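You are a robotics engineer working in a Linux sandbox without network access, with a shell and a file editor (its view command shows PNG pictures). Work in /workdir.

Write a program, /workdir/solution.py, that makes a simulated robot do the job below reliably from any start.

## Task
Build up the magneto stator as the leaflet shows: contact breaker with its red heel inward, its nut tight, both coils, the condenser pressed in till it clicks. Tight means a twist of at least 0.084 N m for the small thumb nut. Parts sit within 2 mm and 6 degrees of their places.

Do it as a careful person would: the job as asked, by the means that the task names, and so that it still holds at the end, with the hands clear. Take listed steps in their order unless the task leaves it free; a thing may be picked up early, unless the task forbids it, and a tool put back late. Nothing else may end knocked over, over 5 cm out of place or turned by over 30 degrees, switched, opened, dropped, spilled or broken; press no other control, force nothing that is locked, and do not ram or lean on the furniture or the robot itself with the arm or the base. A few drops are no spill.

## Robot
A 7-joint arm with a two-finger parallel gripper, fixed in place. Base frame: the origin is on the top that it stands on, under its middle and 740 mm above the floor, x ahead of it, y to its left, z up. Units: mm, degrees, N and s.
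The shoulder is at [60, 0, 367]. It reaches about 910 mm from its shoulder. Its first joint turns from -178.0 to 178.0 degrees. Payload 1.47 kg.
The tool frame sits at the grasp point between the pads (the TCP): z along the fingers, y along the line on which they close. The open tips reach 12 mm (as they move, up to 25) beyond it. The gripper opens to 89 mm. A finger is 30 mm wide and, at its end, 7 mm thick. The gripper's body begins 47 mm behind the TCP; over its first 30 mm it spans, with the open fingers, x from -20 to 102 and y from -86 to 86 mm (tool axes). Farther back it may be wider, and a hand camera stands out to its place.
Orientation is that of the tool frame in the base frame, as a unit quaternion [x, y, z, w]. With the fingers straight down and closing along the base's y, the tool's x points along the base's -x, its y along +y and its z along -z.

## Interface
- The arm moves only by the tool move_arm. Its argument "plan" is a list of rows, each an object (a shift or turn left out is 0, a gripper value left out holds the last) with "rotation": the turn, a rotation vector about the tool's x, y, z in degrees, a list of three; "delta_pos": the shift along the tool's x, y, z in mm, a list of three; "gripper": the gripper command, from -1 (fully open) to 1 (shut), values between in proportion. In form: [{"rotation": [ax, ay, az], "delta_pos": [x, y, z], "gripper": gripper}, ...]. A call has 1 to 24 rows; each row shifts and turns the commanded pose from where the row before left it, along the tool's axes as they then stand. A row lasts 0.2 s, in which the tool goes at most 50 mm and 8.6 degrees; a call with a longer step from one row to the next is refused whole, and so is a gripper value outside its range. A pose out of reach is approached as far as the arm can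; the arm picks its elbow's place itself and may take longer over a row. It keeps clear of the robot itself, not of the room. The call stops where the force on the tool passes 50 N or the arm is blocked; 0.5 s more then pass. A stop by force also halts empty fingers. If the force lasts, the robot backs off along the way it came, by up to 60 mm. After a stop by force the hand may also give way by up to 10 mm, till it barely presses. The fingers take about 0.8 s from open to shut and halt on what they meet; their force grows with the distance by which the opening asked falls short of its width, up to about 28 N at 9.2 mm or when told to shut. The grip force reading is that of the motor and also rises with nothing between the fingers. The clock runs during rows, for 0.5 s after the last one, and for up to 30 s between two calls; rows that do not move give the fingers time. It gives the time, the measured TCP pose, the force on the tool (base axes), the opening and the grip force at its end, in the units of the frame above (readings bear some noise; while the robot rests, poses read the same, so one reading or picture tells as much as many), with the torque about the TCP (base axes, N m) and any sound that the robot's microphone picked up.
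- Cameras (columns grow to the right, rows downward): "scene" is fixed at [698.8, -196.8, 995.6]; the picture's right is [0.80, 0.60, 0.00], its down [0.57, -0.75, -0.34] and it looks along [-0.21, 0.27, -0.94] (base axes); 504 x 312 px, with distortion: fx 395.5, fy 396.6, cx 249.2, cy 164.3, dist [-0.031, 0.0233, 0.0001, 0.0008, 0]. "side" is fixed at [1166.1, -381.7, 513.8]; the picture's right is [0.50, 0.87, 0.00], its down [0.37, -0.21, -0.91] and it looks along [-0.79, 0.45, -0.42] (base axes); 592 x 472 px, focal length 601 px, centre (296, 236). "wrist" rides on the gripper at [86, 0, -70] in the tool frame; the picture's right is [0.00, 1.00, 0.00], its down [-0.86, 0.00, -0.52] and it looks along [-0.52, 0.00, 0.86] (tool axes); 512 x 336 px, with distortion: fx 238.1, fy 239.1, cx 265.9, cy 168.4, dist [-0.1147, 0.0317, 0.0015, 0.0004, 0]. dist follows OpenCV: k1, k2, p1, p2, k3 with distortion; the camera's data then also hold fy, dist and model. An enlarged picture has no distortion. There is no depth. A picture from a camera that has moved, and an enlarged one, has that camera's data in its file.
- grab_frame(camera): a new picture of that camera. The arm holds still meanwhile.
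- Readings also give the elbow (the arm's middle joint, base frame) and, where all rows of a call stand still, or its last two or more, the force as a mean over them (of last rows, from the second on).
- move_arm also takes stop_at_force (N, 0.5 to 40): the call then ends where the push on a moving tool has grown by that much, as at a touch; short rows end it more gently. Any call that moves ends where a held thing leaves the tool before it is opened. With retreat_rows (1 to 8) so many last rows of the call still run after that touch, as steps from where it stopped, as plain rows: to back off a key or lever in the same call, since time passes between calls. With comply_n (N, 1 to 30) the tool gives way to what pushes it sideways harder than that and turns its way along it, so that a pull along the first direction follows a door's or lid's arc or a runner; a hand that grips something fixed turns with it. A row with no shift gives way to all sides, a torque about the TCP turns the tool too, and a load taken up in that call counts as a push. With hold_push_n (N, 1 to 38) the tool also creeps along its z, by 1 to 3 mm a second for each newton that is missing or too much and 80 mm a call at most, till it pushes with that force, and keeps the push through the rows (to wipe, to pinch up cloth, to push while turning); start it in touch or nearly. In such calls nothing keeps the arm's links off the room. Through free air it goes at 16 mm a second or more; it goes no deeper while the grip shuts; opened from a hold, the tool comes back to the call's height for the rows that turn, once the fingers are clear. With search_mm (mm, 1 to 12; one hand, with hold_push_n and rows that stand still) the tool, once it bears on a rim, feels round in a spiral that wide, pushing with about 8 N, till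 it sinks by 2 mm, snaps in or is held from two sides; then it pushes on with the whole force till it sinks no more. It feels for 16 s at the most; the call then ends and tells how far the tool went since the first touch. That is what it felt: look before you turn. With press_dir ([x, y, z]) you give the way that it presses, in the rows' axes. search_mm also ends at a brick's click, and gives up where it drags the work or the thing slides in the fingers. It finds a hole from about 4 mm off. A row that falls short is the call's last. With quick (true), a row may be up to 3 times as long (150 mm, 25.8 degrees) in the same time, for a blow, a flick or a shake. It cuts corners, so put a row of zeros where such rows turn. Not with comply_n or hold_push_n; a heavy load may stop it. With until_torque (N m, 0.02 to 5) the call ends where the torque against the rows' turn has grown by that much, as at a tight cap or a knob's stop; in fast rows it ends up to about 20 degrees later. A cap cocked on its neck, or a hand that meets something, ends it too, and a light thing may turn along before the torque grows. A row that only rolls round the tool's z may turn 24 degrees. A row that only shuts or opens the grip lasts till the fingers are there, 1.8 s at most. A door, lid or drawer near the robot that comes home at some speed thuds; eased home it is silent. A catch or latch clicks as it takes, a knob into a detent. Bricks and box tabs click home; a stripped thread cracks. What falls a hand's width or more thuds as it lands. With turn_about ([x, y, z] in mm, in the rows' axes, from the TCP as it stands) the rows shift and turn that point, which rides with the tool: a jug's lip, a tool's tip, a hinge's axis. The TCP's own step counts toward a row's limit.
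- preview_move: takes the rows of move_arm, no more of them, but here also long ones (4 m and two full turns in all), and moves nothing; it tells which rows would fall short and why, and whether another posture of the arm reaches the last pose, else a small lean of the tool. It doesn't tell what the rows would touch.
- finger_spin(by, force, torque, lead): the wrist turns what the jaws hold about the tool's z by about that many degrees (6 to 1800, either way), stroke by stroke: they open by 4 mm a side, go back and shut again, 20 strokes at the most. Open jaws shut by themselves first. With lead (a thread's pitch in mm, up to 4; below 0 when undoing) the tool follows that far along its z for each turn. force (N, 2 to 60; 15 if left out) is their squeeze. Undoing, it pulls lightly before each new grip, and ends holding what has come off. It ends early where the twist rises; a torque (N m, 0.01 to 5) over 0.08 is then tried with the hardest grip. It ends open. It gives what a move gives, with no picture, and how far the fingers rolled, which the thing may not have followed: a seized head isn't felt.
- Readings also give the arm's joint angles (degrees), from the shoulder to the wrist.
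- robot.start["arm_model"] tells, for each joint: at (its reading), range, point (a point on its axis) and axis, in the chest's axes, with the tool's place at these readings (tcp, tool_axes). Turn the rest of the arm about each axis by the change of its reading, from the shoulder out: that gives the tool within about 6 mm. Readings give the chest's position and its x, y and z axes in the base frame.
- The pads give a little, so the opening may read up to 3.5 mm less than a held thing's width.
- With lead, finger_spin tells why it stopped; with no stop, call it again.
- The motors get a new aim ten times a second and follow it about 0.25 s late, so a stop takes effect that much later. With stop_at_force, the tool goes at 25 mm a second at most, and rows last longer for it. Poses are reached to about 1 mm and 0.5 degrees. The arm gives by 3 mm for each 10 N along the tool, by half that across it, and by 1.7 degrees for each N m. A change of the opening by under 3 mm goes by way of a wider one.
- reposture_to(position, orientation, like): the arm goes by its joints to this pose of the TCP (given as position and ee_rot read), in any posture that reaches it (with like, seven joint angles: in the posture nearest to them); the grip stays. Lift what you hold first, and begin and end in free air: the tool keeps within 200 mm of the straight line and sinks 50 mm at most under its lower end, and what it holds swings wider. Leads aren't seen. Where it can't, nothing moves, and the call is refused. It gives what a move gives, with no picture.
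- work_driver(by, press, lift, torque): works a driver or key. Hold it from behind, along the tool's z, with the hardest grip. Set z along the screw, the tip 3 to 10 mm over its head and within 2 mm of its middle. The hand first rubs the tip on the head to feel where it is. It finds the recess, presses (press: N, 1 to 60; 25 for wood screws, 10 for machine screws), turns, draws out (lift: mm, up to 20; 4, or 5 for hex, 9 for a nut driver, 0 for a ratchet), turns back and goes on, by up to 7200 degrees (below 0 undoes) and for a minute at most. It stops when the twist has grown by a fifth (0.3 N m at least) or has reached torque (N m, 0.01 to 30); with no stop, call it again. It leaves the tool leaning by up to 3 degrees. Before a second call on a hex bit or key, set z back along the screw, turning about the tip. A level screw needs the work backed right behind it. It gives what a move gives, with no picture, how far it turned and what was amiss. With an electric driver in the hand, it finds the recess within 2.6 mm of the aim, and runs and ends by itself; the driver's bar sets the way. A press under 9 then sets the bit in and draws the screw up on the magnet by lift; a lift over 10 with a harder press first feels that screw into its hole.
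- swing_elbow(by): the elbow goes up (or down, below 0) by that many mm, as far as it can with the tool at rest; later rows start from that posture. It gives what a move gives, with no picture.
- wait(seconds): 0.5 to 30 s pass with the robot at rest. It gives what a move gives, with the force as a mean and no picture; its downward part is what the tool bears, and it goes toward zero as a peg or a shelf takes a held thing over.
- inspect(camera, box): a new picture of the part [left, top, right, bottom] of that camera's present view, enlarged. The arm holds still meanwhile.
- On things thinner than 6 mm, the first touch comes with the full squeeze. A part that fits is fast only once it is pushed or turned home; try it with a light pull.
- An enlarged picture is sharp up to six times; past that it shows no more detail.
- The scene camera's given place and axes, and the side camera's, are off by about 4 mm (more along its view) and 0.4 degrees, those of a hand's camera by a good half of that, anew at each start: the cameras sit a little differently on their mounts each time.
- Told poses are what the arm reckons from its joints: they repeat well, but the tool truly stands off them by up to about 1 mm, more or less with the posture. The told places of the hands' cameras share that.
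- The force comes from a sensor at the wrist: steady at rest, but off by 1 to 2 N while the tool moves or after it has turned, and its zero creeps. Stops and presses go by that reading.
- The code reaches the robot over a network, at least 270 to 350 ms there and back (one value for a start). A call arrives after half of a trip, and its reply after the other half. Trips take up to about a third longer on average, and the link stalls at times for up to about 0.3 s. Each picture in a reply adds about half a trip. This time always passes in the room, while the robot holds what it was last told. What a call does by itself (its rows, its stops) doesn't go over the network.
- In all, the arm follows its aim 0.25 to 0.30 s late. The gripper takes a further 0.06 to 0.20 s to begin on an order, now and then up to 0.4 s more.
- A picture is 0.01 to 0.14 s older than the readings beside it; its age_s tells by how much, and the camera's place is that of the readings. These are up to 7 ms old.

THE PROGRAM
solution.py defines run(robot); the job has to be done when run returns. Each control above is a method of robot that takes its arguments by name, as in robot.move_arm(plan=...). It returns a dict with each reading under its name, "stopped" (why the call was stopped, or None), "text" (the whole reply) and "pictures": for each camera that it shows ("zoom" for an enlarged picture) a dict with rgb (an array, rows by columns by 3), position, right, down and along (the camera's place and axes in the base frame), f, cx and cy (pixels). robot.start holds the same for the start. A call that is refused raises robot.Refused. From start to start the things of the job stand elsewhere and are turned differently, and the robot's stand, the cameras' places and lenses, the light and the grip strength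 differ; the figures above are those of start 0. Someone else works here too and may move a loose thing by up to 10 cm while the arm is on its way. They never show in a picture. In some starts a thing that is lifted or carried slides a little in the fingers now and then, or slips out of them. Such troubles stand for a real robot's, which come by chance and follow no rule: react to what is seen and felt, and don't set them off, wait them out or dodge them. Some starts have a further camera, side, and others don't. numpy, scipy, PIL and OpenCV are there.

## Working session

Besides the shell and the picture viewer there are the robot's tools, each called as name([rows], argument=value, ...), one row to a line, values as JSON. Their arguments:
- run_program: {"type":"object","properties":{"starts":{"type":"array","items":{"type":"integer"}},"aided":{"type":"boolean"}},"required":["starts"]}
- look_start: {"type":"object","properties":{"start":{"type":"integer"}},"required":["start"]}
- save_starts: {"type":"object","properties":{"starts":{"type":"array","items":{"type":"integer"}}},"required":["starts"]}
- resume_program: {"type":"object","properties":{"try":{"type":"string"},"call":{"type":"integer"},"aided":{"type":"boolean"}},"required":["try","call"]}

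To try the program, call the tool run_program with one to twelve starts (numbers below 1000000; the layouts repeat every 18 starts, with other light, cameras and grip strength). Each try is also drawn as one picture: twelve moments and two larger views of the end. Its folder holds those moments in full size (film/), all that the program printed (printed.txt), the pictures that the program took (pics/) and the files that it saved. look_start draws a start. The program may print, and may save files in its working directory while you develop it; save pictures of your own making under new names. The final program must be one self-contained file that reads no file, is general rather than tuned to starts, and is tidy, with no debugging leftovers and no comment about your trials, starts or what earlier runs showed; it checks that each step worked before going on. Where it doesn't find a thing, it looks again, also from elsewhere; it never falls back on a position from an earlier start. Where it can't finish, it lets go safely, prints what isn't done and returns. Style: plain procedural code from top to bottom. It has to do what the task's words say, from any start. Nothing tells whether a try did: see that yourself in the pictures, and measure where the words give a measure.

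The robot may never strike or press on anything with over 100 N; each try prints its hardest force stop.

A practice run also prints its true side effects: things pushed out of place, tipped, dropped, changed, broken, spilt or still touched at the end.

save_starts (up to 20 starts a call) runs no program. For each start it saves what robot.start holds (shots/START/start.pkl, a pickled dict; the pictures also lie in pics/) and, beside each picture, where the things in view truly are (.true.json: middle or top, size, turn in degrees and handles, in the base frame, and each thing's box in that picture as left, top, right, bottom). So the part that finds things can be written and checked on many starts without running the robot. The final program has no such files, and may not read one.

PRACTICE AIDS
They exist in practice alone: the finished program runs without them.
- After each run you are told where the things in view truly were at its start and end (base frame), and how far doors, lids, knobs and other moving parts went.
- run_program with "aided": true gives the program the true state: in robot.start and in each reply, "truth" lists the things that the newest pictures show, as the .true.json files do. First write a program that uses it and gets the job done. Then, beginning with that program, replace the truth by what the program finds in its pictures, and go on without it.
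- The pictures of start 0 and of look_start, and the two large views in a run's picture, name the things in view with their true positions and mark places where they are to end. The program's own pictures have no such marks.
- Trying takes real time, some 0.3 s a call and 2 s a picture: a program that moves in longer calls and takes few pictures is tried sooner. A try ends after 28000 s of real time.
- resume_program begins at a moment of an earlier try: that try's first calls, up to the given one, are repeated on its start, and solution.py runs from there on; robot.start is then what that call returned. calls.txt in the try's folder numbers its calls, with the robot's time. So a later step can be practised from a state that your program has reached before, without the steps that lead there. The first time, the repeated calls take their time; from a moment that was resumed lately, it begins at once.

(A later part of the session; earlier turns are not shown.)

```bash
cd /workdir && cat src/50_find.py
```

```text
# ---------------------------------------------------------------- finding things

GOOD = 0.48
LYING = (20, 20, 0.8, 0.5, 0.5, 20)
TILE = 240


def look(camera, thing=None, frame=None, margin=0.0):
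    """A new picture, enlarged on a thing if one is given."""
    lens = now.lenses[camera]
    if camera == "wrist":
        lens.pose = tool() @ now.camera @ now.mounting
    low, high = np.zeros(2), np.array(lens.rgb.shape[1::-1])
    if thing:
        grown = (margin, margin, 0)
        pixels = project(lens, carry(frame, box_corners(thing.low - grown, thing.high + grown))).clip(low, high)
        half = np.clip(max(np.ptp(pixels, axis=0) / high), 1 / 6, 1) * high / 2
        middle = np.clip((pixels.min(0) + pixels.max(0)) / 2, half, high - half)
        low, high = middle - half, middle + half
    picture = ask("inspect", camera=camera, box=[int(round(v)) for v in (*low, *high)])["pictures"]["zoom"]
    gap = max(now.reply["opening"], now.held[0].width + 1.5 if now.held else 0)
    blocks = [SLAB] + [(tool(), *box) for box in (*finger_boxes(gap), np.array([(-27, -70, -250), (27, 70, -40)]))]
    if now.held and now.held[0] is not thing:
        blocks.append((tool() @ now.held[1], now.held[0].low, now.held[0].high))
    if known(LEAFLET):
        blocks.append((lies(LEAFLET) @ LEAFLET_FACE, np.array([-210, 15, -1]), np.array([210, 305, 0])))
    if thing is PLATE:
        blocks += [(frame @ part.seat, part.low + (0, 0, 1), part.high) for part in PARTS if part.name in now.placed]
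    view = make_view(picture, blocks)
    if camera == "wrist":
        view.pose = pose(-now.offset) @ view.pose @ now.mounting
    return view


def look_past_parts(camera, thing, frame, margin):
    """An enlarged picture in which the parts whose places are known are masked."""
    view = look(camera, thing, frame, margin)
    view.blocks += [(place, other.low, other.high) for other, place in known_parts()]
    return view


def spot(view, thing, frames, reach, good=GOOD):
    """Looks in a picture for a thing within `reach` of one of the poses, and remembers it if it is there."""
    quality, frame = match(view, thing, frames, reach, LYING)
    note("spot", thing.name, reach, quality, vec(frame))
    if quality > good:
        remember(thing, frame)
    return quality > good


def spot_neighbours(view, part, near):
    """Measures anew the other loose parts round a place."""
    for other, place in known_parts():
        if other.name != part.name and known(other) and norm(place[:2, 3] - near[:2, 3]) < 90:
            spot(view, other, turned(place, other), 22)


def is_vacant(frame):
    """Whether no part is known to be at that place."""
    return all(norm(frame[:2, 3] - place[:2, 3]) > 10 for _, place in known_parts())


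def look_around(camera):
    """Looks with one camera for the plate, the leaflet and, on the boards, the parts, where not yet found."""
    wide = look(camera)
    eye, along = wide.pose[:3, 3], wide.pose[:3, 2]
    middle = flat_pose(*(eye - along * eye[2] / along[2])[:2], 0)
    if not known(PLATE):
        for _, rough in scan(wide, PLATE, turned(middle, PLATE, range(0, 180, 10)), 600, 4, 2):
            if spot(look(camera, PLATE, rough, 30), PLATE, turned(rough, PLATE), 25):
                break
    if known(PLATE) and not known(LEAFLET):
        for _, rough in scan(wide, LEAFLET, turned(lies(PLATE), LEAFLET), 450, count=2):
            score, frame = scan(wide, LEAFLET, turned(rough, LEAFLET, range(-6, 7, 2)), 50, 4)[0]
            note("leaflet", score, vec(frame))
            if score > 0.85:
                remember(LEAFLET, frame)
                break
    missing = [part for part in PARTS if not (known(part) or part.name in now.placed or now.held)]
    boards = [board for score, board in scan(wide, BOARD, turned(middle, BOARD), 600, 5, 2) if score > 0.6]
    views = [look(camera, BOARD, board, 25) for board in boards]
    for view, board in zip(views, boards):
        share, board = fit(view, BOARD, board, board, (20, 20, 8, 0.01, 0.01, 10), 8)
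        note("BOARD", share, vec(board))
        if share > 0.4 and len(now.boards) < 2 and all(norm(board[:2, 3] - other[:2, 3]) > 100 for other in now.boards):
            now.boards.append(raised(board, TABLE - board[2, 3]))
    for part in missing:
        height = RAILS if part is BREAKER else BOARD_TOP
        matches = [match(view, part, turned(raised(board, height), part), 125, LYING)
                   for view, board in zip(views, boards)]
        quality, frame = max(matches, key=by_first, default=(0, None))
        note("board", part.name, quality, frame is not None and vec(frame))
        if quality > (0.66 if part is BREAKER else 0.56 if part is CONDENSER else GOOD) and is_vacant(frame):
            remember(part, frame)


def vantage(x, y, height, yaw):
    """A pose for looking down at a place: leaning back to where the arm reaches with ease, and higher if need be."""
    away = np.array([x, y]) - now.shoulder[:2]
    distance = np.clip(norm(away), 280, 790)
    place = flat_pose(*now.shoulder[:2] + unit(away) * distance, 0, np.degrees(np.arctan2(away[1], away[0])))
    lean = np.degrees(max(0, distance - 630) / (height + 270))
    frame = place @ pose(turn=(0, -lean, 0)) @ flat_pose(0, 0, height, yaw) @ DOWN
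    while frame[2, 3] < 340 and crowding(carry(frame, hand_points(FULLY_OPEN)), obstacles()) > 0.1:
        frame = raised(frame, 20)
    return frame


def survey(wanted):
    """Looks from one place after another till the wanted things are found."""
    scene = now.lenses["scene"].pose
    middle = scene[:2, 3] - scene[:2, 2] * scene[2, 3] / scene[2, 2]
    look_around("scene")
    for yaw, aside in ((90, 0), (-90, 0), (0, -40), (0, 40), (160, -25), (160, 25)):
        if all(map(known, wanted)):
            return
        centre = lies(PLATE)[:2, 3] if known(PLATE) else middle
        x, y, _ = carry(pose(now.shoulder, (0, 0, aside)), np.r_[centre - now.shoulder[:2], 0])
        if now.aim[2, 3] < 339:
            glide(raised(now.aim, min(60, 340 - now.aim[2, 3])))
        travel(vantage(x, y, 340, yaw))
        look_around("wrist")
        if not all(map(known, wanted)):
            look_around("scene")


def find_plate():
    """Finds the plate again after it has been moved: from here, from higher up, then all over the table."""
    last, yaws = lies(PLATE), range(-45, 46, 5)
    for yaw in (None, 0, 120, -120):
        if yaw is not None:
            travel(vantage(*last[:2, 3], 220, yaw))
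        view = look("wrist") if yaw is None else look("wrist", PLATE, last, 130)
        rough = scan(view, PLATE, turned(flat_pose(*last[:2, 3], TABLE, yaw_of(last)), PLATE, yaws), 160)[0][1]
        if spot(look("wrist", PLATE, rough, 12), PLATE, turned(rough, PLATE, yaws), 10):
            return
    del now.lies[PLATE.name]
    try:
        survey([PLATE])
    finally:
        now.lies.setdefault(PLATE.name, (PLATE, last))


def measure_plate():
    """Measures the plate closely. Where it has been moved, searches for it and tells so with False."""
    last = lies(PLATE)
    if spot(look("wrist", PLATE, last, 3), PLATE, turned(last, PLATE, (0, -3, 3)), 6, 0.36):
        return True
    find_plate()
    return False


def levelled(height):
    """The height of the surface that a thing lies on, if one is close to the measured height."""
    level = min(LEVELS, key=lambda surface: abs(surface - height))
    return level if abs(level - height) < 2.5 else height


def on_level(view, thing, frame, level):
    """The pose on another level at which a thing shows at the same place in the picture."""
    face, eye = carry(frame, (0, 0, thing.top)), view.pose[:3, 3]
    return pose((face - eye) * (level - frame[2, 3]) / (face[2] - eye[2])) @ frame


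def crossing(views, points):
    """The point that is nearest to the lines of sight through one point in each view."""
    ways = [unit(point - view.pose[:3, 3]) for view, point in zip(views, points)]
    across = [1.005 * np.eye(3) - np.outer(way, way) for way in ways]
    return np.linalg.solve(sum(across), sum(matrix @ point for matrix, point in zip(across, points)))


def agreement(views, thing, frame):
    """How well one pose suits all views, as far as they show it, and the pose that they give together."""
    found = [fit(view, thing, frame, frame, (1.5, 1.5, 0.5, 1, 1, 4), 2) for view in views]
    shown = np.array([share_in_sight(view, thing, frame) for view in views])
    shares, gaps = shown * [share for share, _ in found], [inv(frame) @ fitted for _, fitted in found]
    mean = np.average([np.r_[gap[:3, 3], turn_of(gap)] for gap in gaps], 0, shares ** 2 + 1e-6)
    frame = frame @ pose(mean[:3], mean[3:])
    scores = [scan(view, thing, [frame], 1)[0][0] for view in views]
    return (sum(shares) + sum(scores)) / 2 / max(sum(shown), 1.7), frame


def identify(views, part, near):
    """In which of its ways, and where, a part lies by several views. Gives the quality, the model and the pose."""
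    found = []
    for rest in part.rests:
        pivot = flat_pose(0, 0, rest.top)
        seen = [(*max((match(view, rest, turned(flat_pose(*near[:2, 3], level), rest), 28, LYING)
                       for level in (TABLE, BOARD_TOP + 5)), key=by_first), view) for view in views]
        _, frames, clearest = zip(*sorted(seen, key=by_first, reverse=True)[:2])
        x, y, z = crossing(clearest, [(frame @ pivot)[:3, 3] for frame in frames]) - pivot[:3, 3]
        starts = [flat_pose(x, y, np.clip(levelled(z), 0, 60), yaw_of(frame)) for frame in frames]
        starts += [on_level(clearest[0], rest, frames[0], level) for level in (TABLE, BOARD_TOP)]
        for start in starts:
            found += [(*agreement(views, rest, frame), rest) for frame in turned(start, rest, (0, 180))]
    quality, frame, rest = max(found, key=by_first)
    note("identify", part.name, [([x is r for x in part.rests].index(True), round(float(q), 2)) for q, _, r in found])
    frame, pivot = flat_pose(*frame[:3, 3], yaw_of(frame)), flat_pose(0, 0, rest.top)
    for roll, pitch in product((0, -12, 12), (0, -8, 8, -16, 16, -24, 24)) if rest.period else ():
        found.append((*agreement(views, rest, frame @ pivot @ pose(turn=(roll, pitch, 0)) @ inv(pivot)), rest))
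    tilted, leaning, _ = max(found, key=by_first)
    return (tilted, rest, leaning) if tilted > quality + 0.08 else (quality, rest, frame)


def examine(part, near):
    """Looks at a place closely from three sides, and remembers the part if it is there."""
    views = []
    for yaw in (-120, 0, 120) if norm(near[:2, 3] - now.shoulder[:2]) > 230 else (-60, 0, 60):
        travel(vantage(*near[:2, 3], 125, yaw))
        if not views:
            spot_neighbours(look("wrist"), part, near)
        views.append(look_past_parts("wrist", part, near, 35))
    quality, rest, frame = identify(views, part, near)
    note("examine", part.name, [x is rest for x in part.rests].index(True), quality, vec(frame))
    if quality < 0.52 or not is_vacant(frame):
        return False
    now.lies[part.name] = (rest, frame)
    view = look("wrist")
    now.boards = [fit(view, BOARD, board, board, (8, 8, 0.01, 0.01, 0.01, 2), 8)[1] for board in now.boards]
    spot(view, PLATE, turned(lies(PLATE), PLATE, range(-15, 16, 5)), 120)
    return True


def sighting(camera, part, tile, tried):
    """The likeliest pose of a part within a tile of the table, away from the places already tried, or None."""
    view = look_past_parts(camera, part, tile, TILE / 2)
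    if not in_sight(view, carry(tile, [(x, y, 0) for x, y in circle(TILE / 2.5, 8)])).any():
        return None
    rough = [(*entry, rest) for rest in part.rests
             for entry in scan(view, rest, turned(tile, rest), TILE / 2 + 10, count=4)]
    best, looked = (0.45, None), []
    for score, frame, rest in sorted(rough, key=by_first, reverse=True):
        if score < 0.3 or best[0] > 0.65 or len(looked) == 6:
            break
        if all(norm(frame[:2, 3] - place[:2, 3]) > 15 for place in looked + tried):
            looked.append(frame)
            close = look_past_parts(camera, rest, frame, 20)
            for other, level in product(part.rests, (TABLE, BOARD_TOP + 5)):
                found = match(close, other, turned(on_level(view, rest, frame, level), other), 15, LYING)
                best = max(best, found, key=by_first)
            note("sighting", camera, [x is rest for x in part.rests].index(True), score, best[0], vec(frame))
    return best[1]


def search_for(part):
    """Finds a part that has fallen or been moved: first near where it was lost, then farther round."""
    centre, tried = flat_pose(*now.lost_near.get(part.name, lies(PLATE))[:2, 3], BOARD_TOP / 2), []
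    tiles = sorted(product((-TILE, 0, TILE), repeat=2), key=norm)
    for height, yaw, count in ((220, 0, 1), (220, 120, 1), (340, -120, 9), (340, 0, 9), (340, 120, 9)):
        for camera, tile in product(("wrist", "scene"), tiles[:count]):
            if not alike(now.aim, vantage(*centre[:2, 3], height, yaw), 1, 1):
                travel(vantage(*centre[:2, 3], height, yaw))
            near = sighting(camera, part, centre @ flat_pose(*tile, 0), tried)
            if near is not None:
                if examine(part, near):
                    return
                tried.append(near)
    survey([part])
    if not known(part):
        raise Trouble(f"the {part.name} is not to be seen")


def measure_part(part):
    """Measures closely a part that lies where it was last seen, and the height that it lies at."""
    view = look("wrist", part, lies(part), 3)
    _, frame = match(view, part, turned(lies(part), part, (0, -4, 4)), 3, LYING)
    for _ in range(3):
        _, frame = fit(view, part, frame, frame, (20, 20, 20, 0.5, 0.5, 20), part.grain)
    return spot(view, part, [flat_pose(*frame[:2, 3], levelled(frame[2, 3]), yaw_of(frame))], 3)


def calibrate():
    """Finds how the hand's camera truly sits, from three views of the plate round the tool's axis."""
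    tools, cameras, seen = [], [], []
    for yaw in (-120, 0, 120):
        travel(vantage(*lies(PLATE)[:2, 3], 105, yaw))
        view = look("wrist", PLATE, lies(PLATE), 8)
        quality, frame = match(view, PLATE, turned(lies(PLATE), PLATE), 25, (20, 20, 3, 0.7, 0.7, 20))
        if quality < GOOD:
            find_plate()
            raise Trouble("the plate has moved")
        remember(PLATE, flat_pose(*frame[:2, 3], TABLE, yaw_of(frame)))
        tools.append(tool())
        cameras.append(view.pose)
        seen.append(inv(view.pose) @ frame)
    marks = np.array([(x, y, 36) for x, y in circle(30, 4)])

    def misses(values):
        mounting, plate = pose(values[:3], values[3:6]), lies(PLATE) @ flat_pose(*values[6:8], 0, values[8])
        gaps = [carry(camera @ mounting @ local, marks) - carry(plate, marks) for camera, local in zip(cameras, seen)]
        return np.r_[np.ravel(gaps) / 0.4, values[:3] / 2.5, values[3:6] / 0.25]

    best = least_squares(misses, np.zeros(9))
    if abs(best.fun).max() > 4:
        raise Trouble("the views of the plate disagree")
    slope = np.vstack([np.hstack([frame[:2, :2], np.eye(2)]) for frame in tools])
    gaps = np.ravel([carry(frame, now.camera[:3, 3])[:2] - camera[:2, 3] for frame, camera in zip(tools, cameras)])
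    now.offset = np.r_[-np.linalg.lstsq(slope, gaps, rcond=None)[0][2:], 0]
    now.mounting, now.calibrated = pose(best.x[:3], best.x[3:6]), True
    now.camera = inv(tools[-1]) @ pose(-now.offset) @ cameras[-1]
    note("mounting", best.x[:6], abs(best.fun[:-6]).max() * 0.4, now.offset)
    remember(PLATE, pose(-now.offset) @ cameras[-1] @ now.mounting @ seen[-1])
```

```bash
cd /workdir && cat src/40_arm.py
```

```text
# ---------------------------------------------------------------- the arm

# What is known in this run: the last reply, the commanded pose, where things lie, what is held.
now = SimpleNamespace()

DOWN = pose(turn=(180, 0, 0))
FULLY_OPEN = 88.8


class Trouble(Exception):
    """A step did not work, and may be tried again."""


class Refusal(Trouble):
    """The robot would not make a move."""


def known(thing):
    return thing.name in now.lies


def lies(thing):
    return now.lies[thing.name][1]


def seat_of(part):
    return lies(PLATE) @ part.seat


def known_parts():
    """Each part whose place is known, as (model, pose)."""
    loose = [now.lies[part.name] for part in PARTS if known(part)]
    return loose + [(part, seat_of(part)) for part in PARTS if part.name in now.placed and known(PLATE)]


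def remember(thing, frame):
    now.lies[thing.name] = (thing, flat_pose(*frame[:3, 3], yaw_of(frame) if thing.period else 0))


def lose(thing, near):
    """Notes that a thing has to be searched for, near that pose."""
    now.lies.pop(thing.name, None)
    now.placed.discard(thing.name)
    now.lost_near[thing.name] = flat_pose(*near[:2, 3], 0, yaw_of(near))


def ask(name, **arguments):
    try:
        return getattr(now.robot, name)(**arguments)
    except now.robot.Refused as refusal:
        raise Refusal(f"{name} was refused: {refusal}")


def command(name, **arguments):
    """Has the robot act, and heeds what it felt and heard meanwhile."""
    now.reply = ask(name, **arguments)
    if now.held and (now.reply["opening"] < 5 or "left the tool" in (now.reply["stopped"] or "")):
        now.aim = tool()
        raise Trouble(f"the {now.held[0].name} has slipped out of the fingers")
    sounds = now.reply["text"].partition("heard:")[2].partition("\n")[0]
    now.clicked = "snap" in sounds or now.clicked and "pop" not in sounds
    return now.reply


def tool():
    """The measured pose of the tool."""
    frame = pose(now.reply["position"])
    frame[:3, :3] = Rotation.from_quat(now.reply["ee_rot"]).as_matrix()
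    return frame


def tip_reach(opening):
    """How far the finger tips stand beyond the TCP."""
    return np.interp(opening, (0, 20, 31, 45, 60, 75, FULLY_OPEN), (24.5, 25, 24.5, 23, 20.5, 16.5, 12))


def lifted(frame, height):
    """A pose of the tool so much higher: drawn back along the fingers, unless they lean far over."""
    way = -frame[:3, 2] if tilt_of(frame @ DOWN) < 29 else UP
    return pose(max(height, 0) * way / way[2]) @ frame


def swing(goal, joints, splits=2):
    """Takes the tool to a pose by its joints, in shorter legs if need be. Tells whether it got there unstopped."""
    try:
        stopped = command("reposture_to", position=goal[:3, 3].tolist(), like=list(map(float, joints)),
                          orientation=Rotation.from_matrix(goal[:3, :3]).as_quat().tolist())["stopped"]
    except Refusal:
        if not splits:
            raise
        halfway = np.add(now.reply["joint angles"], joints) / 2
        return swing(chain(halfway)[0], halfway, splits - 1) and swing(goal, joints, splits - 1)
    command("wait", seconds=0.5)
    now.aim = tool() if stopped else goal
    return not stopped


def glide(goal, step=40.0, **options):
    """Takes the tool straight to a pose in rows of at most `step`. Tells whether it got there unstopped."""
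    start, way, turn = now.aim, goal[:3, 3] - now.aim[:3, 3], turn_of(inv(now.aim) @ goal)
    count = int(np.ceil(max(norm(way) / step, norm(turn) / 6, 1)))
    rows = [{"delta_pos": ((start @ pose(turn=turn * i / count))[:3, :3].T @ way / count).tolist(),
             "rotation": (turn / count).tolist()} for i in range(count)]
    now.aim = goal
    for first in range(0, count, 24):
        reply = command("move_arm", plan=rows[first:first + 24], **options)
        if reply["stopped"]:
            share = (tool()[:3, 3] - start[:3, 3]) @ way / max(way @ way, 0.01)
            now.aim = pose(share * way) @ start @ pose(turn=np.clip(share, 0, 1) * turn)
            return False
        if "out of reach" in reply["text"]:
            swing(tool(), reply["joint angles"])
            return False
    return True


def follow(way, step, **options):
    return all(glide(frame, step, **options) for frame in way)


def set_fingers(opening):
    """Opens to that width, or shuts with the full force at 0. Gives the opening reached."""
    command("move_arm", plan=[{"gripper": float(np.clip(1 - 2 * opening / FULLY_OPEN, -1, 1))}, {}, {}])
    return now.reply["opening"]


def chain(joints):
    """The tool's pose at these joint angles, and each joint's axis and a point on it."""
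    arm, frame, axes, points = now.arm, now.chest, [], []
    for angle, axis, point in zip(joints - np.array(arm["at"]), unit(np.array(arm["axis"])), np.array(arm["point"])):
        axes.append(frame[:3, :3] @ axis)
        points.append(carry(frame, point))
        turn = np.eye(4)
        turn[:3, :3] = cv2.Rodrigues(np.radians(angle) * axis)[0]
        turn[:3, 3] = point - turn[:3, :3] @ point
        frame = frame @ turn
    end = pose(arm["tcp"])
    end[:3, :3] = np.array(arm["tool_axes"]).T
    return frame @ end, np.array(axes), np.array(points)


def posture(goal):
    """Joint angles for a pose with the elbow up and no joint near its end, or None."""
    away = goal[:2, 3] - now.shoulder[:2]
    bearing, out = np.degrees(np.arctan2(away[1], away[0])), ramp(norm(away), 200, 700)
    free, ranges = [0, 1, 3, 4, 5, 6], np.array(now.arm["range"])
    for swivel in (0, 15, -15, 30, -30):
        joints = np.array([bearing, 55 * out, swivel, 165 - 95 * out, 0, 20 + 30 * out, bearing - yaw_of(goal)])
        for _ in range(20):
            frame, axes, points = chain(joints)
            error = np.r_[goal[:3, 3] - frame[:3, 3], 5 * turn_of(goal @ inv(frame))]
            if norm(error) < 0.5:
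                break
            slope = np.hstack([np.radians(np.cross(axes, frame[:3, 3] - points)), 5 * axes])[free].T
            joints[free] += np.clip(np.linalg.solve(slope.T @ slope + 0.01 * np.eye(6), slope.T @ error), -20, 20)
        joints[6] = (joints[6] + 180) % 360 - 180
        within = (joints > ranges[:, 0] + 3) & (joints < ranges[:, 1] - 3)
        if norm(error) >= 0.5 or joints[3] < 40 or not within[:6].all():
            return None
        if within[6]:
            return joints
    return None


# ---------------------------------------------------------------- keeping clear

# The robot's own stand as solids: its slab, its foot and leg, the arm's column and a mast.
STAND = [((-135, -130, 65), (135, 220, 100), 0, 8), ((0, 0, 0), (0, 0, 3), 112, 2), ((0, 0, 0), (0, 0, 65), 80, 5),
         ((60, 0, 65), (60, 0, 420), 65, 15), ((-100, 180, 65), (-100, 180, 1000), 40, 15)]
SLAB = (np.eye(4), *np.array(STAND[0][:2]))


def box_points(low, high, spacing):
    ticks = [np.linspace(a, b, int(np.ceil((b - a) / spacing)) + 1) for a, b in zip(low, high)]
    points = np.stack(np.meshgrid(*ticks), -1).reshape(-1, 3)
    return points[((points == low) | (points == high)).any(1)]


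def finger_boxes(opening):
    """Both fingers, each as a thin tip, a thicker middle and its links, in the tool's axes."""
    tip, inner = tip_reach(opening), opening / 2
    boxes = []
    for thickness, low, high in ((8, tip - 5, tip), (13, -5, tip - 5), (18, -25, -5)):
        boxes += [(np.array([-15, inner, low]), np.array([15, inner + thickness, high])),
                  (np.array([-15, -inner - thickness, low]), np.array([15, -inner, high]))]
    return boxes


def lowest_finger(frame, opening):
    """The height of the fingers' lowest corner with the tool in that pose."""
    return min(carry(frame, box_corners(*box))[:, 2].min() for box in finger_boxes(opening))


@cache
def finger_points(opening):
    return np.vstack([box_points(low, high, 6) for low, high in finger_boxes(opening)])


@cache
def hand_points(opening):
    """Points all over the fingers, the gripper's body, the wrist and the camera, in the tool's axes."""
    links = 66 + max(0, opening - 31) * 0.35
    body = [((-15, -links, -60), (15, links, -33)), ((-27, -51, -100), (27, 51, -47)),
            ((-45, -51, -280), (45, 51, -100)), ((-57, -17, -120), (0, 17, -80)), ((20, -22, -125), (105, 22, -55))]
    return np.vstack([finger_points(opening)] + [box_points(low, high, 16) for low, high in body])


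def obstacles(without=None, finely=False):
    """Boxes as (pose, low, high, rounding about z, the gap to keep)."""
    boxes = [(np.eye(4), *solid) for solid in (*STAND, ((-2000, -2000, -500), (2000, 2000, 0), 0, 2))]
    boxes += [(board, BOARD.low, BOARD.high, 0, 2) for board in now.boards] + list(now.holders.values())
    if known(LEAFLET):
        boxes.append((lies(LEAFLET) @ LEAFLET_FACE, (-215, 0, -60), (215, 305, 0), 0, 25))
    if known(PLATE):
        boxes += [(lies(PLATE), *solid) for solid in (PLATE.solids if finely else [(PLATE.low, PLATE.high, 0, 5)])]
    return boxes + [(frame, thing.low, thing.high, 0, 5) for thing, frame in known_parts() if thing.name != without]


def crowding(points, boxes):
    """How near the points come to the boxes: 0 if they keep all gaps, 1 if they just touch one box."""
    total, bounds = 0.0, box_corners(points.min(0), points.max(0))
    for frame, low, high, rounding, gap in boxes:
        corners = (bounds - frame[:3, 3]) @ frame[:3, :3]
        if max(*(low - corners.max(0)), *(corners.min(0) - high)) < gap + rounding:
            local = (points - frame[:3, 3]) @ frame[:3, :3]
            x, y, z = np.maximum(low - local, local - high).T
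            beside = np.hypot(x.clip(0), y.clip(0)) + np.minimum(np.maximum(x, y), 0) - rounding
            total += max(0, 1 - np.maximum(beside, z).min() / gap) ** 2
    return total


def moving_points():
    """Points of the hand and of what it holds, in the tool's axes."""
    points = hand_points(now.reply["opening"])
    if not now.held:
        return points
    thing, in_hand = now.held
    return np.vstack([points, carry(in_hand, box_points(thing.low, thing.high, 8))])


def way_up(at, height, points, floor=BOARD_TOP):
    """The poses by which the tool rises from `at`.

    What is under the stand's slab is first drawn out sideways, a little higher than `floor`.
    """
    low, high = np.array(SLAB[1:])[:, :2] + ((-12,), (12,))
    points = carry(at, points)
    under = points[(points[:, 2] < 65) & ((low < points[:, :2]) & (points[:, :2] < high)).all(1)]
    if not len(under):
        return [at, lifted(at, height)]
    least, most = under.min(0), under.max(0)
    out = pose(min((high[0] - least[0], 0, 0), (0, high[1] - least[1], 0), (0, low[1] - most[1], 0), key=norm))
    afloat = raised(at, max(0, floor + 4 - points[:, 2].min()))
    return [at, afloat, out @ afloat, out @ lifted(at, height)]


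def travel(goal):
    """Takes the tool through free air to a pose, over a higher way where the direct one is not clear."""
    points = moving_points()
    boxes = obstacles(now.held and now.held[0].name)
    allowed = 0.04 + 1.1 * max(crowding(carry(end, points), boxes) for end in (now.aim, goal))
    for height in (0, 40, 100, 180, 260):
        start, end = (lifted(frame, min(height, 340 - frame[2, 3])) for frame in (now.aim, goal))
        first, last = posture(start) if height else np.array(now.reply["joint angles"]), posture(end)
        if first is None or last is None:
            continue
        way = [chain(first + share * (last - first))[0] for share in np.linspace(0, 1, 25)]
        if max(crowding(carry(frame, points), boxes) for frame in way) <= allowed:
            break
    else:
        raise Trouble("no clear way")
    if (height and not glide(start)) or not swing(end, last) or (height and not glide(goal)):
        raise Trouble("stopped on the way")
```

```bash
cd /workdir && cat src/60_job.py
```

```text
# ---------------------------------------------------------------- picking up

CARRYING = 78


def ways_to_hold(thing):
    """Grips as (strain, proper, width, the tool's pose in the thing's axes). A proper grip serves for putting
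    the part on or, if it has fallen, for righting it. With the others it can only be moved to a freer place."""
    def reaching(frame, width, depth=0, aside=0):
        return frame @ DOWN @ pose((aside, 0, depth - tip_reach(width)))

    if thing.turn:
        leans = [(0, pose(turn=(0, thing.lean, 0)) @ flat_pose(0, 0, 0, 180 * (2 * thing.lean > thing.turn)))]
    else:
        leans = [(max(1.4 * pitch, -pitch) + 2.5 * abs(roll), flat_pose(0, 0, 0, yaw) @ pose(turn=(roll, pitch, 0)))
                 for yaw, pitch, roll in product(range(0, 360, 180 if thing.period else 15), range(-28, 29, 4),
                                                 range(-15, 16, 5) if thing.period else [0])]
    ways = []
    for strain, lean in leans:
        grip = reaching(pose(thing.grip) @ lean, thing.width)
        grip = raised(grip, max(0, 2.5 - lowest_finger(grip, thing.width + 12)))
        tips = carry(grip, [(0, side * thing.width / 2, tip_reach(thing.width)) for side in (-1, 1)])
        if thing.turn or tips[:, 2].max() < thing.high[2] - 3:
            ways.append((strain, True, thing.width, grip))
    waist = (*(thing.low + thing.high)[:2] / 2, 0.65 * thing.top)
    for yaw, pitch, aside, depth in product(range(0, 360, 90 if thing.period else 30), (0, 20, -20, -40, -55),
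                                            (0, 7, -7, 12, -12, 15, -15)[:7 if thing.period else 5], (2, 4, 9)):
        length, width = (thing.high - thing.low)[[1, 0] if yaw % 180 else [0, 1]]
        if width < 40:
            nearer = np.clip(length / 2 - 7, 0, 12) * (pitch < -50)
            grip = reaching(pose(waist, (0, 0, yaw)) @ pose((-nearer, 0, 0), (0, pitch, 0)), width, depth, aside)
            ways.append((85 + abs(pitch) / 2 + aside ** 2 / 8 - 2 * depth, False, width, grip))
    return ways


def awkwardness(joints):
    """Counts against a posture a wrist that is nearly straight, a stretched arm and an elbow that is swung aside."""
    if joints is None:
        return np.inf
    return np.clip(12 - 2 * joints[5], 0, 30) + max(0, 70 - joints[3]) / 2 + abs(joints[2]) / 5


def effort(way, hand, load, boxes):
    """How hard it is for the hand to go along some poses with a load: little room, or an awkward posture."""
    stations = [*way, (way[-2] + way[-1]) / 2]
    swept = np.vstack([carry(frame, hand) for frame in stations] + [carry(frame, load) for frame in way[1:]])
    cost = 75 * crowding(swept, boxes)
    joints = posture(way[0]) if cost < 400 else None
    if joints is None:
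        return np.inf
    roll = abs(joints[6] - now.reply["joint angles"][6])
    return cost + awkwardness(joints) + awkwardness(posture(way[-1])) + roll / 90


def misgivings(at):
    """Counts against a pose of the tool each time that one like it has not worked."""
    return 80 * sum(alike(at, failed, 7, 22) for failed in now.failed_poses)


def approach(at, above):
    """Travels to a pose over another. That one counts as failed unless the tool gets there."""
    now.failed_poses.append(at)
    travel(above)
    now.failed_poses.pop()


def plan_grip(part):
    """The best grip on a part as it lies: a proper one if there is room for it, and upright if it can be."""
    thing, where = now.lies[part.name]
    boxes, body = obstacles(part.name, finely=True), box_points(thing.low, thing.high, 8)
    ways = [(strain + extra, proper, width, width + spare, frame, grip)
            for strain, proper, width, grip in ways_to_hold(thing) for extra, spare in ((0, 12), (25, 6))
            for frame in turned(where, thing, range(0, 360, thing.period or 360))]
    best = SimpleNamespace(cost=np.inf, final=False)
    for strain, proper, width, opening, frame, grip in sorted(ways, key=by_first):
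        if strain >= best.cost:
            break
        at, final = frame @ grip, proper and thing is part
        hand, load = np.vstack([hand_points(opening), finger_points(width)]), carry(inv(grip), body)
        rise = max(CARRYING - frame[2, 3], 45)
        way_in = way_up(at, rise, hand, frame[2, 3] + thing.high[2])[::-1]
        way_out = way_up(at, rise, np.vstack([hand, load]))
        cost = strain + effort(way_out, hand, load, boxes)
        if cost < best.cost and len(way_out) > 2:
            cost = max(cost, strain + effort(way_in[::-1], hand, hand[:1], boxes))
        cost += misgivings(at)
        if cost < best.cost and final and part.period:
            cost += awkwardness(posture(seat_of(part) @ grip))
        if cost < best.cost:
            frame = frame if thing.period else flat_pose(*frame[:3, 3], yaw_of(at))
            best = SimpleNamespace(cost=cost, at=at, above=way_in[0], way_in=way_in, way_out=way_out, thing=thing,
                                   where=frame, width=width, opening=opening, final=final, turn=thing.turn * proper)
    note("grip", part.name, best.cost, best.cost < 999 and (round(tilt_of(best.at @ DOWN)), best.final, best.turn, best.opening, posture(best.at).round()))
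    return best


def find_grip(part):
    """Measures a part and its neighbours from over it, or searches for it. Gives the grip to take."""
    set_fingers(60)
    if known(part):
        grip = plan_grip(part)
        for _ in range(4):
            if not grip.final:
                break
            approach(grip.at, grip.above)
            view = look("wrist", part, lies(part), 75)
            spot_neighbours(view, part, lies(part))
            if not (spot(view, part, turned(lies(part), part), 25) and measure_part(part)):
                break
            before, grip = grip, plan_grip(part)
            if grip.final and alike(before.at, grip.at, 8, 10):
                return grip
        lose(part, lies(part))
    search_for(part)
    return plan_grip(part)


def seen_in_hand(view, part, expected, just_gripped):
    """The pose of a held part. Gripping may shift it sideways; later it may sink and tilt between the pads."""
    pivot = flat_pose(0, 0, part.top - 4)
    slid = [expected @ pivot @ pose((0, 0, drop), (0, pitch, 0)) @ inv(pivot)
            for drop in (0, -1.2, -2.4, -3.6, -5, -6.5, 1.2, 2.4) for pitch in (0, -4, 4, -9, 9, -15, 15)]
    likely = ([expected], 2.5, (1.5, 1, 0.4, 1.5, 0.7, 1.5)) if just_gripped else (slid, 1, (0.3, 0.5, 2, 1, 2, 0.7))
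    best = (0.0, expected)
    for frames, reach, spread in (likely, (slid, 8, (2, 1, 3, 1.5, 5, 1.5))):
        frame = scan(view, part, frames, reach, part.grain / 2)[0][1]
        for _ in range(2):
            share, frame = fit(view, part, frame, expected, spread, part.grain)
        if share > best[0] + 0.08:
            best = (share, frame)
        if share > 0.6:
            break
    return best


def check_hold(just_gripped=False, good=0.42):
    """Makes sure that the part is still held, and measures how it sits in the fingers."""
    part, in_hand = now.held
    expected = tool() @ in_hand
    if abs(now.reply["opening"] - part.width) > 3:
        raise Trouble(f"the {part.name} is not in the fingers")
    share, frame = seen_in_hand(look("wrist", part, expected, 4), part, expected, just_gripped)
    note("held", part.name, share, vec(inv(expected) @ frame))
    if share < good:
        raise Trouble(f"the {part.name} sits badly in the fingers")
    now.held = (part, inv(tool()) @ frame)


def take(grip):
    """Goes down from over a thing, grips it and lifts it."""
    thing = grip.thing
    if not alike(now.aim, grip.above, 10, 12):
        approach(grip.at, grip.above)
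    lose(thing, grip.where)
    now.failed_poses.append(grip.at)
    set_fingers(grip.opening)
    if not (glide(grip.above) and follow(grip.way_in[1:], 5, stop_at_force=8)):
        raise Trouble(f"something is in the way of gripping the {thing.name}")
    if not 5 < set_fingers(0) < grip.width + 2.5:
        set_fingers(grip.opening)
        raise Trouble(f"the fingers have not closed on the {thing.name}")
    now.held = (thing, inv(tool()) @ grip.where)
    if grip.final:
        check_hold(just_gripped=True)
    now.failed_poses.pop()
    follow(grip.way_out[1:], 12)


def let_go():
    """Opens the fingers a little and lifts them clear."""
    set_fingers(now.reply["opening"] + 6.5)
    now.held = None
    glide(lifted(now.aim, 45), 15)


def set_down(turn=0):
    """Sets the held thing down on a free place of a board, with its +x turned up by `turn`."""
    thing, in_hand = now.held
    tipped = pose(turn=(0, -turn, 0))
    corners = carry(tipped, box_corners(thing.low, thing.high))
    tipped = pose((*-corners[:, :2].mean(0), -corners[:, 2].min())) @ tipped
    hand, load = hand_points(now.reply["opening"] + 7), carry(in_hand, box_points(thing.low, thing.high, 8))
    boxes = obstacles(thing.name)
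    raised_boxes = [(*box[:4], 70) for box in boxes if carry(box[0], box[2])[2] > BOARD_TOP + 1]
    _, _, width, next_grip = min(ways_to_hold(thing), key=by_first)
    places = [board @ flat_pose(x, y, BOARD_TOP) for board in now.boards
              for x, y in product((-60, -30, 0, 30, 60), (-45, 0, 45))]
    strains = [norm(place[:2, 3] - tool()[:2, 3]) / 30 + 60 * crowding(carry(place, [UP]), raised_boxes)
               for place in places]
    best, rise = (300, None, None), CARRYING - BOARD_TOP
    for (strain, place), yaw in product(sorted(zip(strains, places), key=by_first), range(0, 360, 30)):
        if strain >= best[0]:
            break
        where = place @ flat_pose(0, 0, 0, yaw) @ tipped
        at, again = where @ inv(in_hand), flat_pose(*where[:2, 3], 50, yaw) @ DOWN if turn else where @ next_grip
        cost = strain + norm(turn_of(inv(now.aim) @ at)) / 30 + effort([at, lifted(at, rise)], hand, load, boxes)
        if cost < best[0]:
            cost += misgivings(at) + effort([again, lifted(again, rise)], hand_points(width + 12), hand[:1], boxes)
            best = min(best, (cost, at, where), key=by_first)
    _, at, where = best
    if at is None:
        raise Trouble(f"there is no place to set the {thing.name} down")
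    note("set_down", thing.name, turn, best[0], vec(where), posture(at))
    approach(at, lifted(at, rise))
    if glide(raised(at, 12), 8, stop_at_force=6):
        glide(raised(at, -8), 1, stop_at_force=3)
    lose(thing, where)
    let_go()


def drag_clear(part):
    """Draws a part that is too hemmed in for a grip away from its neighbours, with the finger tips pressed on it."""
    thing, where = now.lies[part.name]
    boxes, hand, best = obstacles(part.name, finely=True), hand_points(0), (300, None, None)
    body, room = (carry(where, box_points(thing.low + (-rim, -rim, 4), thing.high + (rim, rim, 0), 4))
                  for rim in (-1, 12))
    top = carry(where, (*(thing.low + thing.high)[:2] / 2, thing.high[2]))
    for yaw in range(0, 360, 30):
        frame = flat_pose(*top, yaw)
        strain = 20 * crowding(body + 4 * frame[:3, 0], boxes) + 3 * crowding(room + 16 * frame[:3, 0], boxes)
        for ahead, aside, flip in product((0, 5, 10), (0, 4, -4), (0, 180)):
            at = frame @ flat_pose(ahead, aside, tip_reach(0), flip) @ DOWN
            pull = pose((26 - 1.7 * ahead) * frame[:3, 0])
            cost = strain + 2 * (ahead + abs(aside)) + 20 * sum(alike(at, failed, 3, 10) for failed in now.failed_poses)
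            if cost < best[0]:
                best = min(best, (cost + effort([at, pull @ at], hand, hand[:1], boxes), at, pull), key=by_first)
    _, at, pull = best
    note("drag", part.name, best[0], at is not None and (vec(inv(where) @ at), pull[:2, 3]))
    if at is None:
        return
    set_fingers(0)
    now.failed_poses.append(at)
    travel(raised(at, CARRYING - where[2, 3]))
    lose(part, where)
    if glide(raised(at, 6), 8, stop_at_force=6) and not glide(raised(at, -6), 1, stop_at_force=3):
        glide(pull @ now.aim, 2, hold_push_n=4)
    now.aim = tool()
    glide(raised(now.aim, CARRYING - where[2, 3]), 10)


def pick_up(part):
    """Takes a part into the grip for putting it on. First rights it, or moves it to a freer place, if need be."""
    for attempt in range(9):
        grip = find_grip(part)
        if grip.cost > 170 + 20 * attempt:
            drag_clear(part)
            continue
        if part.name in HOLDERS:
            holder = (flat_pose(*grip.where[:2, 3], TABLE), (0, 0, 0), (0, 0, RAILS), HOLDERS[part.name], 2)
            now.holders.setdefault(part.name, holder)
        take(grip)
        if grip.final:
            return check_hold()
        set_down(grip.turn)
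    raise Trouble(f"the {part.name} cannot be got into a good grip")


def get_clear():
    """Frees the hand after a trouble: notes what it has lost, rises, and sets down what it still holds."""
    if now.held and now.reply["opening"] < 5:
        thing, now.held = now.held[0], None
        lose(thing, pose((now.lost_near[thing.name][:3, 3] + tool()[:3, 3]) / 2))
        set_fingers(30)
    if not now.held and now.reply["finger_force"] > 5 and now.reply["opening"] > 5:
        set_fingers(now.reply["opening"] + 6.5)
    for _ in range(2):
        if follow(way_up(now.aim, 115 - now.aim[2, 3], moving_points())[1:], 10):
            break
        command("swing_elbow", by=150)
    if now.held:
        set_down()


# ---------------------------------------------------------------- putting on

NUT_TWIST = 0.09
NUT_PITCH = 0.7


def over_seat(height):
    """The pose of the tool that has the held part `height` over its seat."""
    part, in_hand = now.held
    return raised(seat_of(part), height) @ flat_pose(0, 0, 0, now.seat_yaw) @ inv(in_hand)


def off_seat():
    """How far the held part is from its seat, along the base's axes."""
    part, in_hand = now.held
    return (tool() @ in_hand)[:3, 3] - seat_of(part)[:3, 3]


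def handiest_turn(part, high):
    """The turn on its seat of a round part that suits the arm best. Between the pins, there is most room along y."""
    def strain(yaw):
        frames = [seat_of(part) @ flat_pose(0, 0, height, yaw) @ inv(now.held[1]) for height in (0, high)]
        return (30 if yaw % 180 else yaw / 36) + sum(awkwardness(posture(frame)) for frame in frames)

    return min((0, 90, 180, 270), key=strain)


def bring(part):
    """Carries the held part to just over its seat, and measures it and the plate there."""
    high = CARRYING - part.seat[2, 3]
    for _ in range(5):
        now.seat_yaw = 0 if part.period else handiest_turn(part, high)
        travel(over_seat(high))
        check_hold()
        if measure_plate() and norm(off_seat()[:2]) < 12 and norm(turn_of(inv(now.aim) @ over_seat(high))) < 25:
            free = glide(over_seat(high)) and glide(over_seat(part.entry + 5), 5, stop_at_force=6)
            check_hold()
            if free and spot(look("wrist", PLATE, lies(PLATE), 3), PLATE, [lies(PLATE)], 3, 0.36):
                return
            glide(raised(now.aim, high - off_seat()[2]), 8)
    raise Trouble(f"the {part.name} cannot be brought over its seat")


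def slip_on(part, trim):
    """Lowers the held part onto its pins, or into its socket, giving way to what it meets.

    Ends where it bears with its push, or where the fingers would come too near the plate.
    """
    lowest = part.floor + lies(PLATE)[2, 3] - lowest_finger(over_seat(0), part.width)
    aside, trim = trim, np.r_[trim, 0.0]
    for height in part.entry + np.array([4, 3, 2, 1.3, 0.7]):
        glide(pose(trim) @ over_seat(height), 1, stop_at_force=part.push)
        trim[:2] -= 0.5 * (off_seat()[:2] - aside)
        note("AL", height, off_seat(), now.reply["wrist_force"])
    rest = np.array(now.reply["wrist_force"])
    for height in np.r_[np.arange(part.entry - 0.3, part.entry - 6, -1), np.arange(part.entry - 7, -8, -2)]:
        free = glide(pose(trim) @ over_seat(height), 0.5 if height > part.entry - 6 else 1, stop_at_force=part.push)
        force = now.reply["wrist_force"] - rest
        trim[:2] += np.clip(force[:2] / 8, -0.4, 0.4) * (norm(force[:2]) > 0.7)
        note("ST", height, off_seat(), force, trim, free)
        if off_seat()[2] < lowest + 1 or force[2] > part.push or not free:
            break
    glide(raised(now.aim, max(0, tool()[2, 3] - now.aim[2, 3] - 0.3)))


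def put_on(part):
    """Puts the held part on its seat, far enough down to stay there, and lets go of it."""
    for aside in ((0, 0), (0, 0), *circle(0.9, 4)):
        bring(part)
        slip_on(part, np.array(aside))
        before, snapped = now.held, part is CONDENSER and now.clicked
        if not snapped:
            check_hold(good=0.3)
        note("on", part.name, off_seat(), tilt_of(tool() @ now.held[1]), now.clicked)
        if snapped or off_seat()[2] < part.caught and norm(off_seat()[:2]) < 2.5:
            now.placed.add(part.name)
            return let_go()
        now.held = before
        glide(raised(now.aim, CARRYING - (tool() @ now.held[1])[2, 3]), 5)
    raise Trouble(f"the {part.name} does not go on")


def height_on_seat(part):
    """How high a part stands over its seat, by its picture, or None if it is not to be seen there."""
    seat = seat_of(part)
    view = look("wrist", part, raised(seat, 3), 4)
    tries = [fit(view, part, start, start, (0.4, 0.4, 2, 1, 1, 1), part.grain)
             for start in (raised(seat, height) for height in np.arange(0, part.caught + 1, 2))]
    share, frame = max(tries, key=by_first)
    note("height", part.name, share, vec(inv(seat) @ frame), [round(t[0], 2) for t in tries])
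    return frame[2, 3] - seat[2, 3] if share > 0.4 else None


def upright_over(part, height):
    """The upright pose of the tool, nearest in turn to the present one, with its tips `height` over a seat."""
    seat = seat_of(part)
    half_turns = round((yaw_of(now.aim) - yaw_of(seat)) / 180)
    return seat @ flat_pose(0, 0, height + tip_reach(0), 180 * half_turns) @ DOWN


def press_on(part):
    """Presses on a part with the finger tips. Gives how high over its seat it then stands."""
    touch = upright_over(part, part.high[2])
    set_fingers(6 if part is BREAKER else 0)
    travel(raised(touch, 30))
    glide(raised(touch, part.caught + 1), 5, stop_at_force=8)
    glide(raised(touch, -0.3 * part.push), 1, stop_at_force=part.push + 4)
    height = tool()[2, 3] - touch[2, 3]
    note("pressed", part.name, height, now.reply["wrist_force"])
    glide(raised(now.aim, 45 - height), 15)
    set_fingers(60)
    return height


def grip_nut(height, yaw):
    """Brings the open fingers round the nut, which stands that high on its stud. Tells whether they are there."""
    return glide(flat_pose(*upright_over(NUT, max(height, 0) + 13.5)[:3, 3], yaw) @ DOWN, 2, stop_at_force=5)


def tighten():
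    """Works the seated nut on in slow strokes with the hardest grip. Gives the highest twist that it bore."""
    borne, strokes_since = 0.0, 0
    for _ in range(30):
        twist = max(borne + 0.01, NUT_TWIST)
        grip_nut(0, yaw_of(now.aim) + max(0, now.reply["joint angles"][6] - 20))
        set_fingers(0)
        command("move_arm", plan=[{}] * 4, comply_n=1)
        if "torque" in (command("move_arm", plan=[{"rotation": [0, 0, 2]}] * 24, until_torque=twist)["stopped"] or ""):
            borne = twist
        now.aim = tool()
        set_fingers(NUT.width + 8)
        strokes_since += borne > 0
        if borne > 0.145 or strokes_since == 16:
            break
    note("tight", borne, strokes_since, now.reply["joint angles"])
    return borne


def screw_down(height):
    """Turns the nut, which stands that high on its stud, till it is down and tight. Tells whether it is."""
    set_fingers(NUT.width + 8)
    travel(upright_over(NUT, 35))
    for _ in range(6):
        if height is None or not grip_nut(height, yaw_of(now.aim)):
            return False
        turn = np.clip(height / NUT_PITCH * 360 + 300, 450, 1800)
        stopped = command("finger_spin", by=float(turn), force=30, torque=0.12, lead=NUT_PITCH)["stopped"]
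        command("wait", seconds=0.5)
        now.aim = tool()
        set_fingers(NUT.width + 8)
        before, height = height, height_on_seat(NUT)
        if height is not None and height < 1 and (stopped or before < 1):
            tight = tighten() >= NUT_TWIST
            glide(raised(now.aim, 45), 15)
            return tight
    return False


def mount(part):
    """Takes a part from wherever it is to its seat and makes it fast there."""
    if part.name not in now.placed:
        pick_up(part)
        put_on(part)
    else:
        set_fingers(60)
        travel(upright_over(part, 75))
    if not measure_plate():
        raise Trouble("the plate has moved")
    height = height_on_seat(part)
    if height is None:
        lose(part, seat_of(part))
        raise Trouble(f"the {part.name} has come off its seat")
    if part is NUT:
        home = screw_down(height)
    elif part is CONDENSER:
        home = now.clicked and height < 1.5 or press_on(part) < 1.5 and now.clicked
    else:
        home = part is BREAKER and height < 1 or press_on(part) < 1.5
    if not home:
        raise Trouble(f"the {part.name} is not fast on its seat")
    now.done.add(part.name)


# ---------------------------------------------------------------- the job

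def left_to_do():
    return [part for part in PARTS if part.name not in now.done or part is CONDENSER and not now.clicked]


def begin(robot):
    """Sets up what is known at the outset: the arm and its cameras, and nothing of the things."""
    start = robot.start
    now.robot, now.reply, now.arm, now.chest = robot, start, start["arm_model"], pose(start["chest position"])
    now.shoulder = carry(now.chest, now.arm["point"][0])
    now.held, now.seat_yaw, now.placed, now.done, now.clicked = None, 0, set(), set(), False
    now.lies, now.lost_near, now.boards, now.holders, now.failed_poses = {}, {}, [], {}, []
    now.mounting, now.offset, now.calibrated, now.aim = np.eye(4), np.zeros(3), False, tool()
    now.lenses = {camera: make_view(start["pictures"][camera]) for camera in ("scene", "wrist")}
    now.camera = inv(tool()) @ now.lenses["wrist"].pose


def take_bearings():
    """Finds the things on the table, and calibrates the hand's camera on the plate."""
    glide(raised(now.aim, max(0, 340 - now.aim[2, 3])))
    survey([PLATE, LEAFLET, *PARTS])
    if not known(PLATE):
        raise Trouble("the stator plate is not to be seen")
    travel(vantage(*lies(PLATE)[:2, 3], 340, -120))
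    calibrate()


def withdraw():
    """Leaves the hand empty and well over the work. What it cannot set down elsewhere, it lowers on the spot."""
    try:
        get_clear()
    except Trouble:
        if now.held:
            glide(raised(now.aim, -now.aim[2, 3]), 2, stop_at_force=3)
            let_go()
    glide(raised(now.aim, 80))


def run(robot):
    begin(robot)
    troubles = []
    while left_to_do() and len(troubles) < 24 and all(troubles.count(trouble) < 6 for trouble in troubles):
        try:
            if troubles:
                get_clear()
            if not now.calibrated:
                take_bearings()
            while left_to_do():
                mount(left_to_do()[0])
        except Trouble as trouble:
            note("TROUBLE", trouble)
            troubles.append(str(trouble))
    try:
        withdraw()
    except Trouble as trouble:
        print(f"The hand may not be clear: {trouble}.")
    if left_to_do():
        print(f"Not done: {', '.join(part.name for part in left_to_do())}. Troubles: {'; '.join(troubles[-3:])}.")
```

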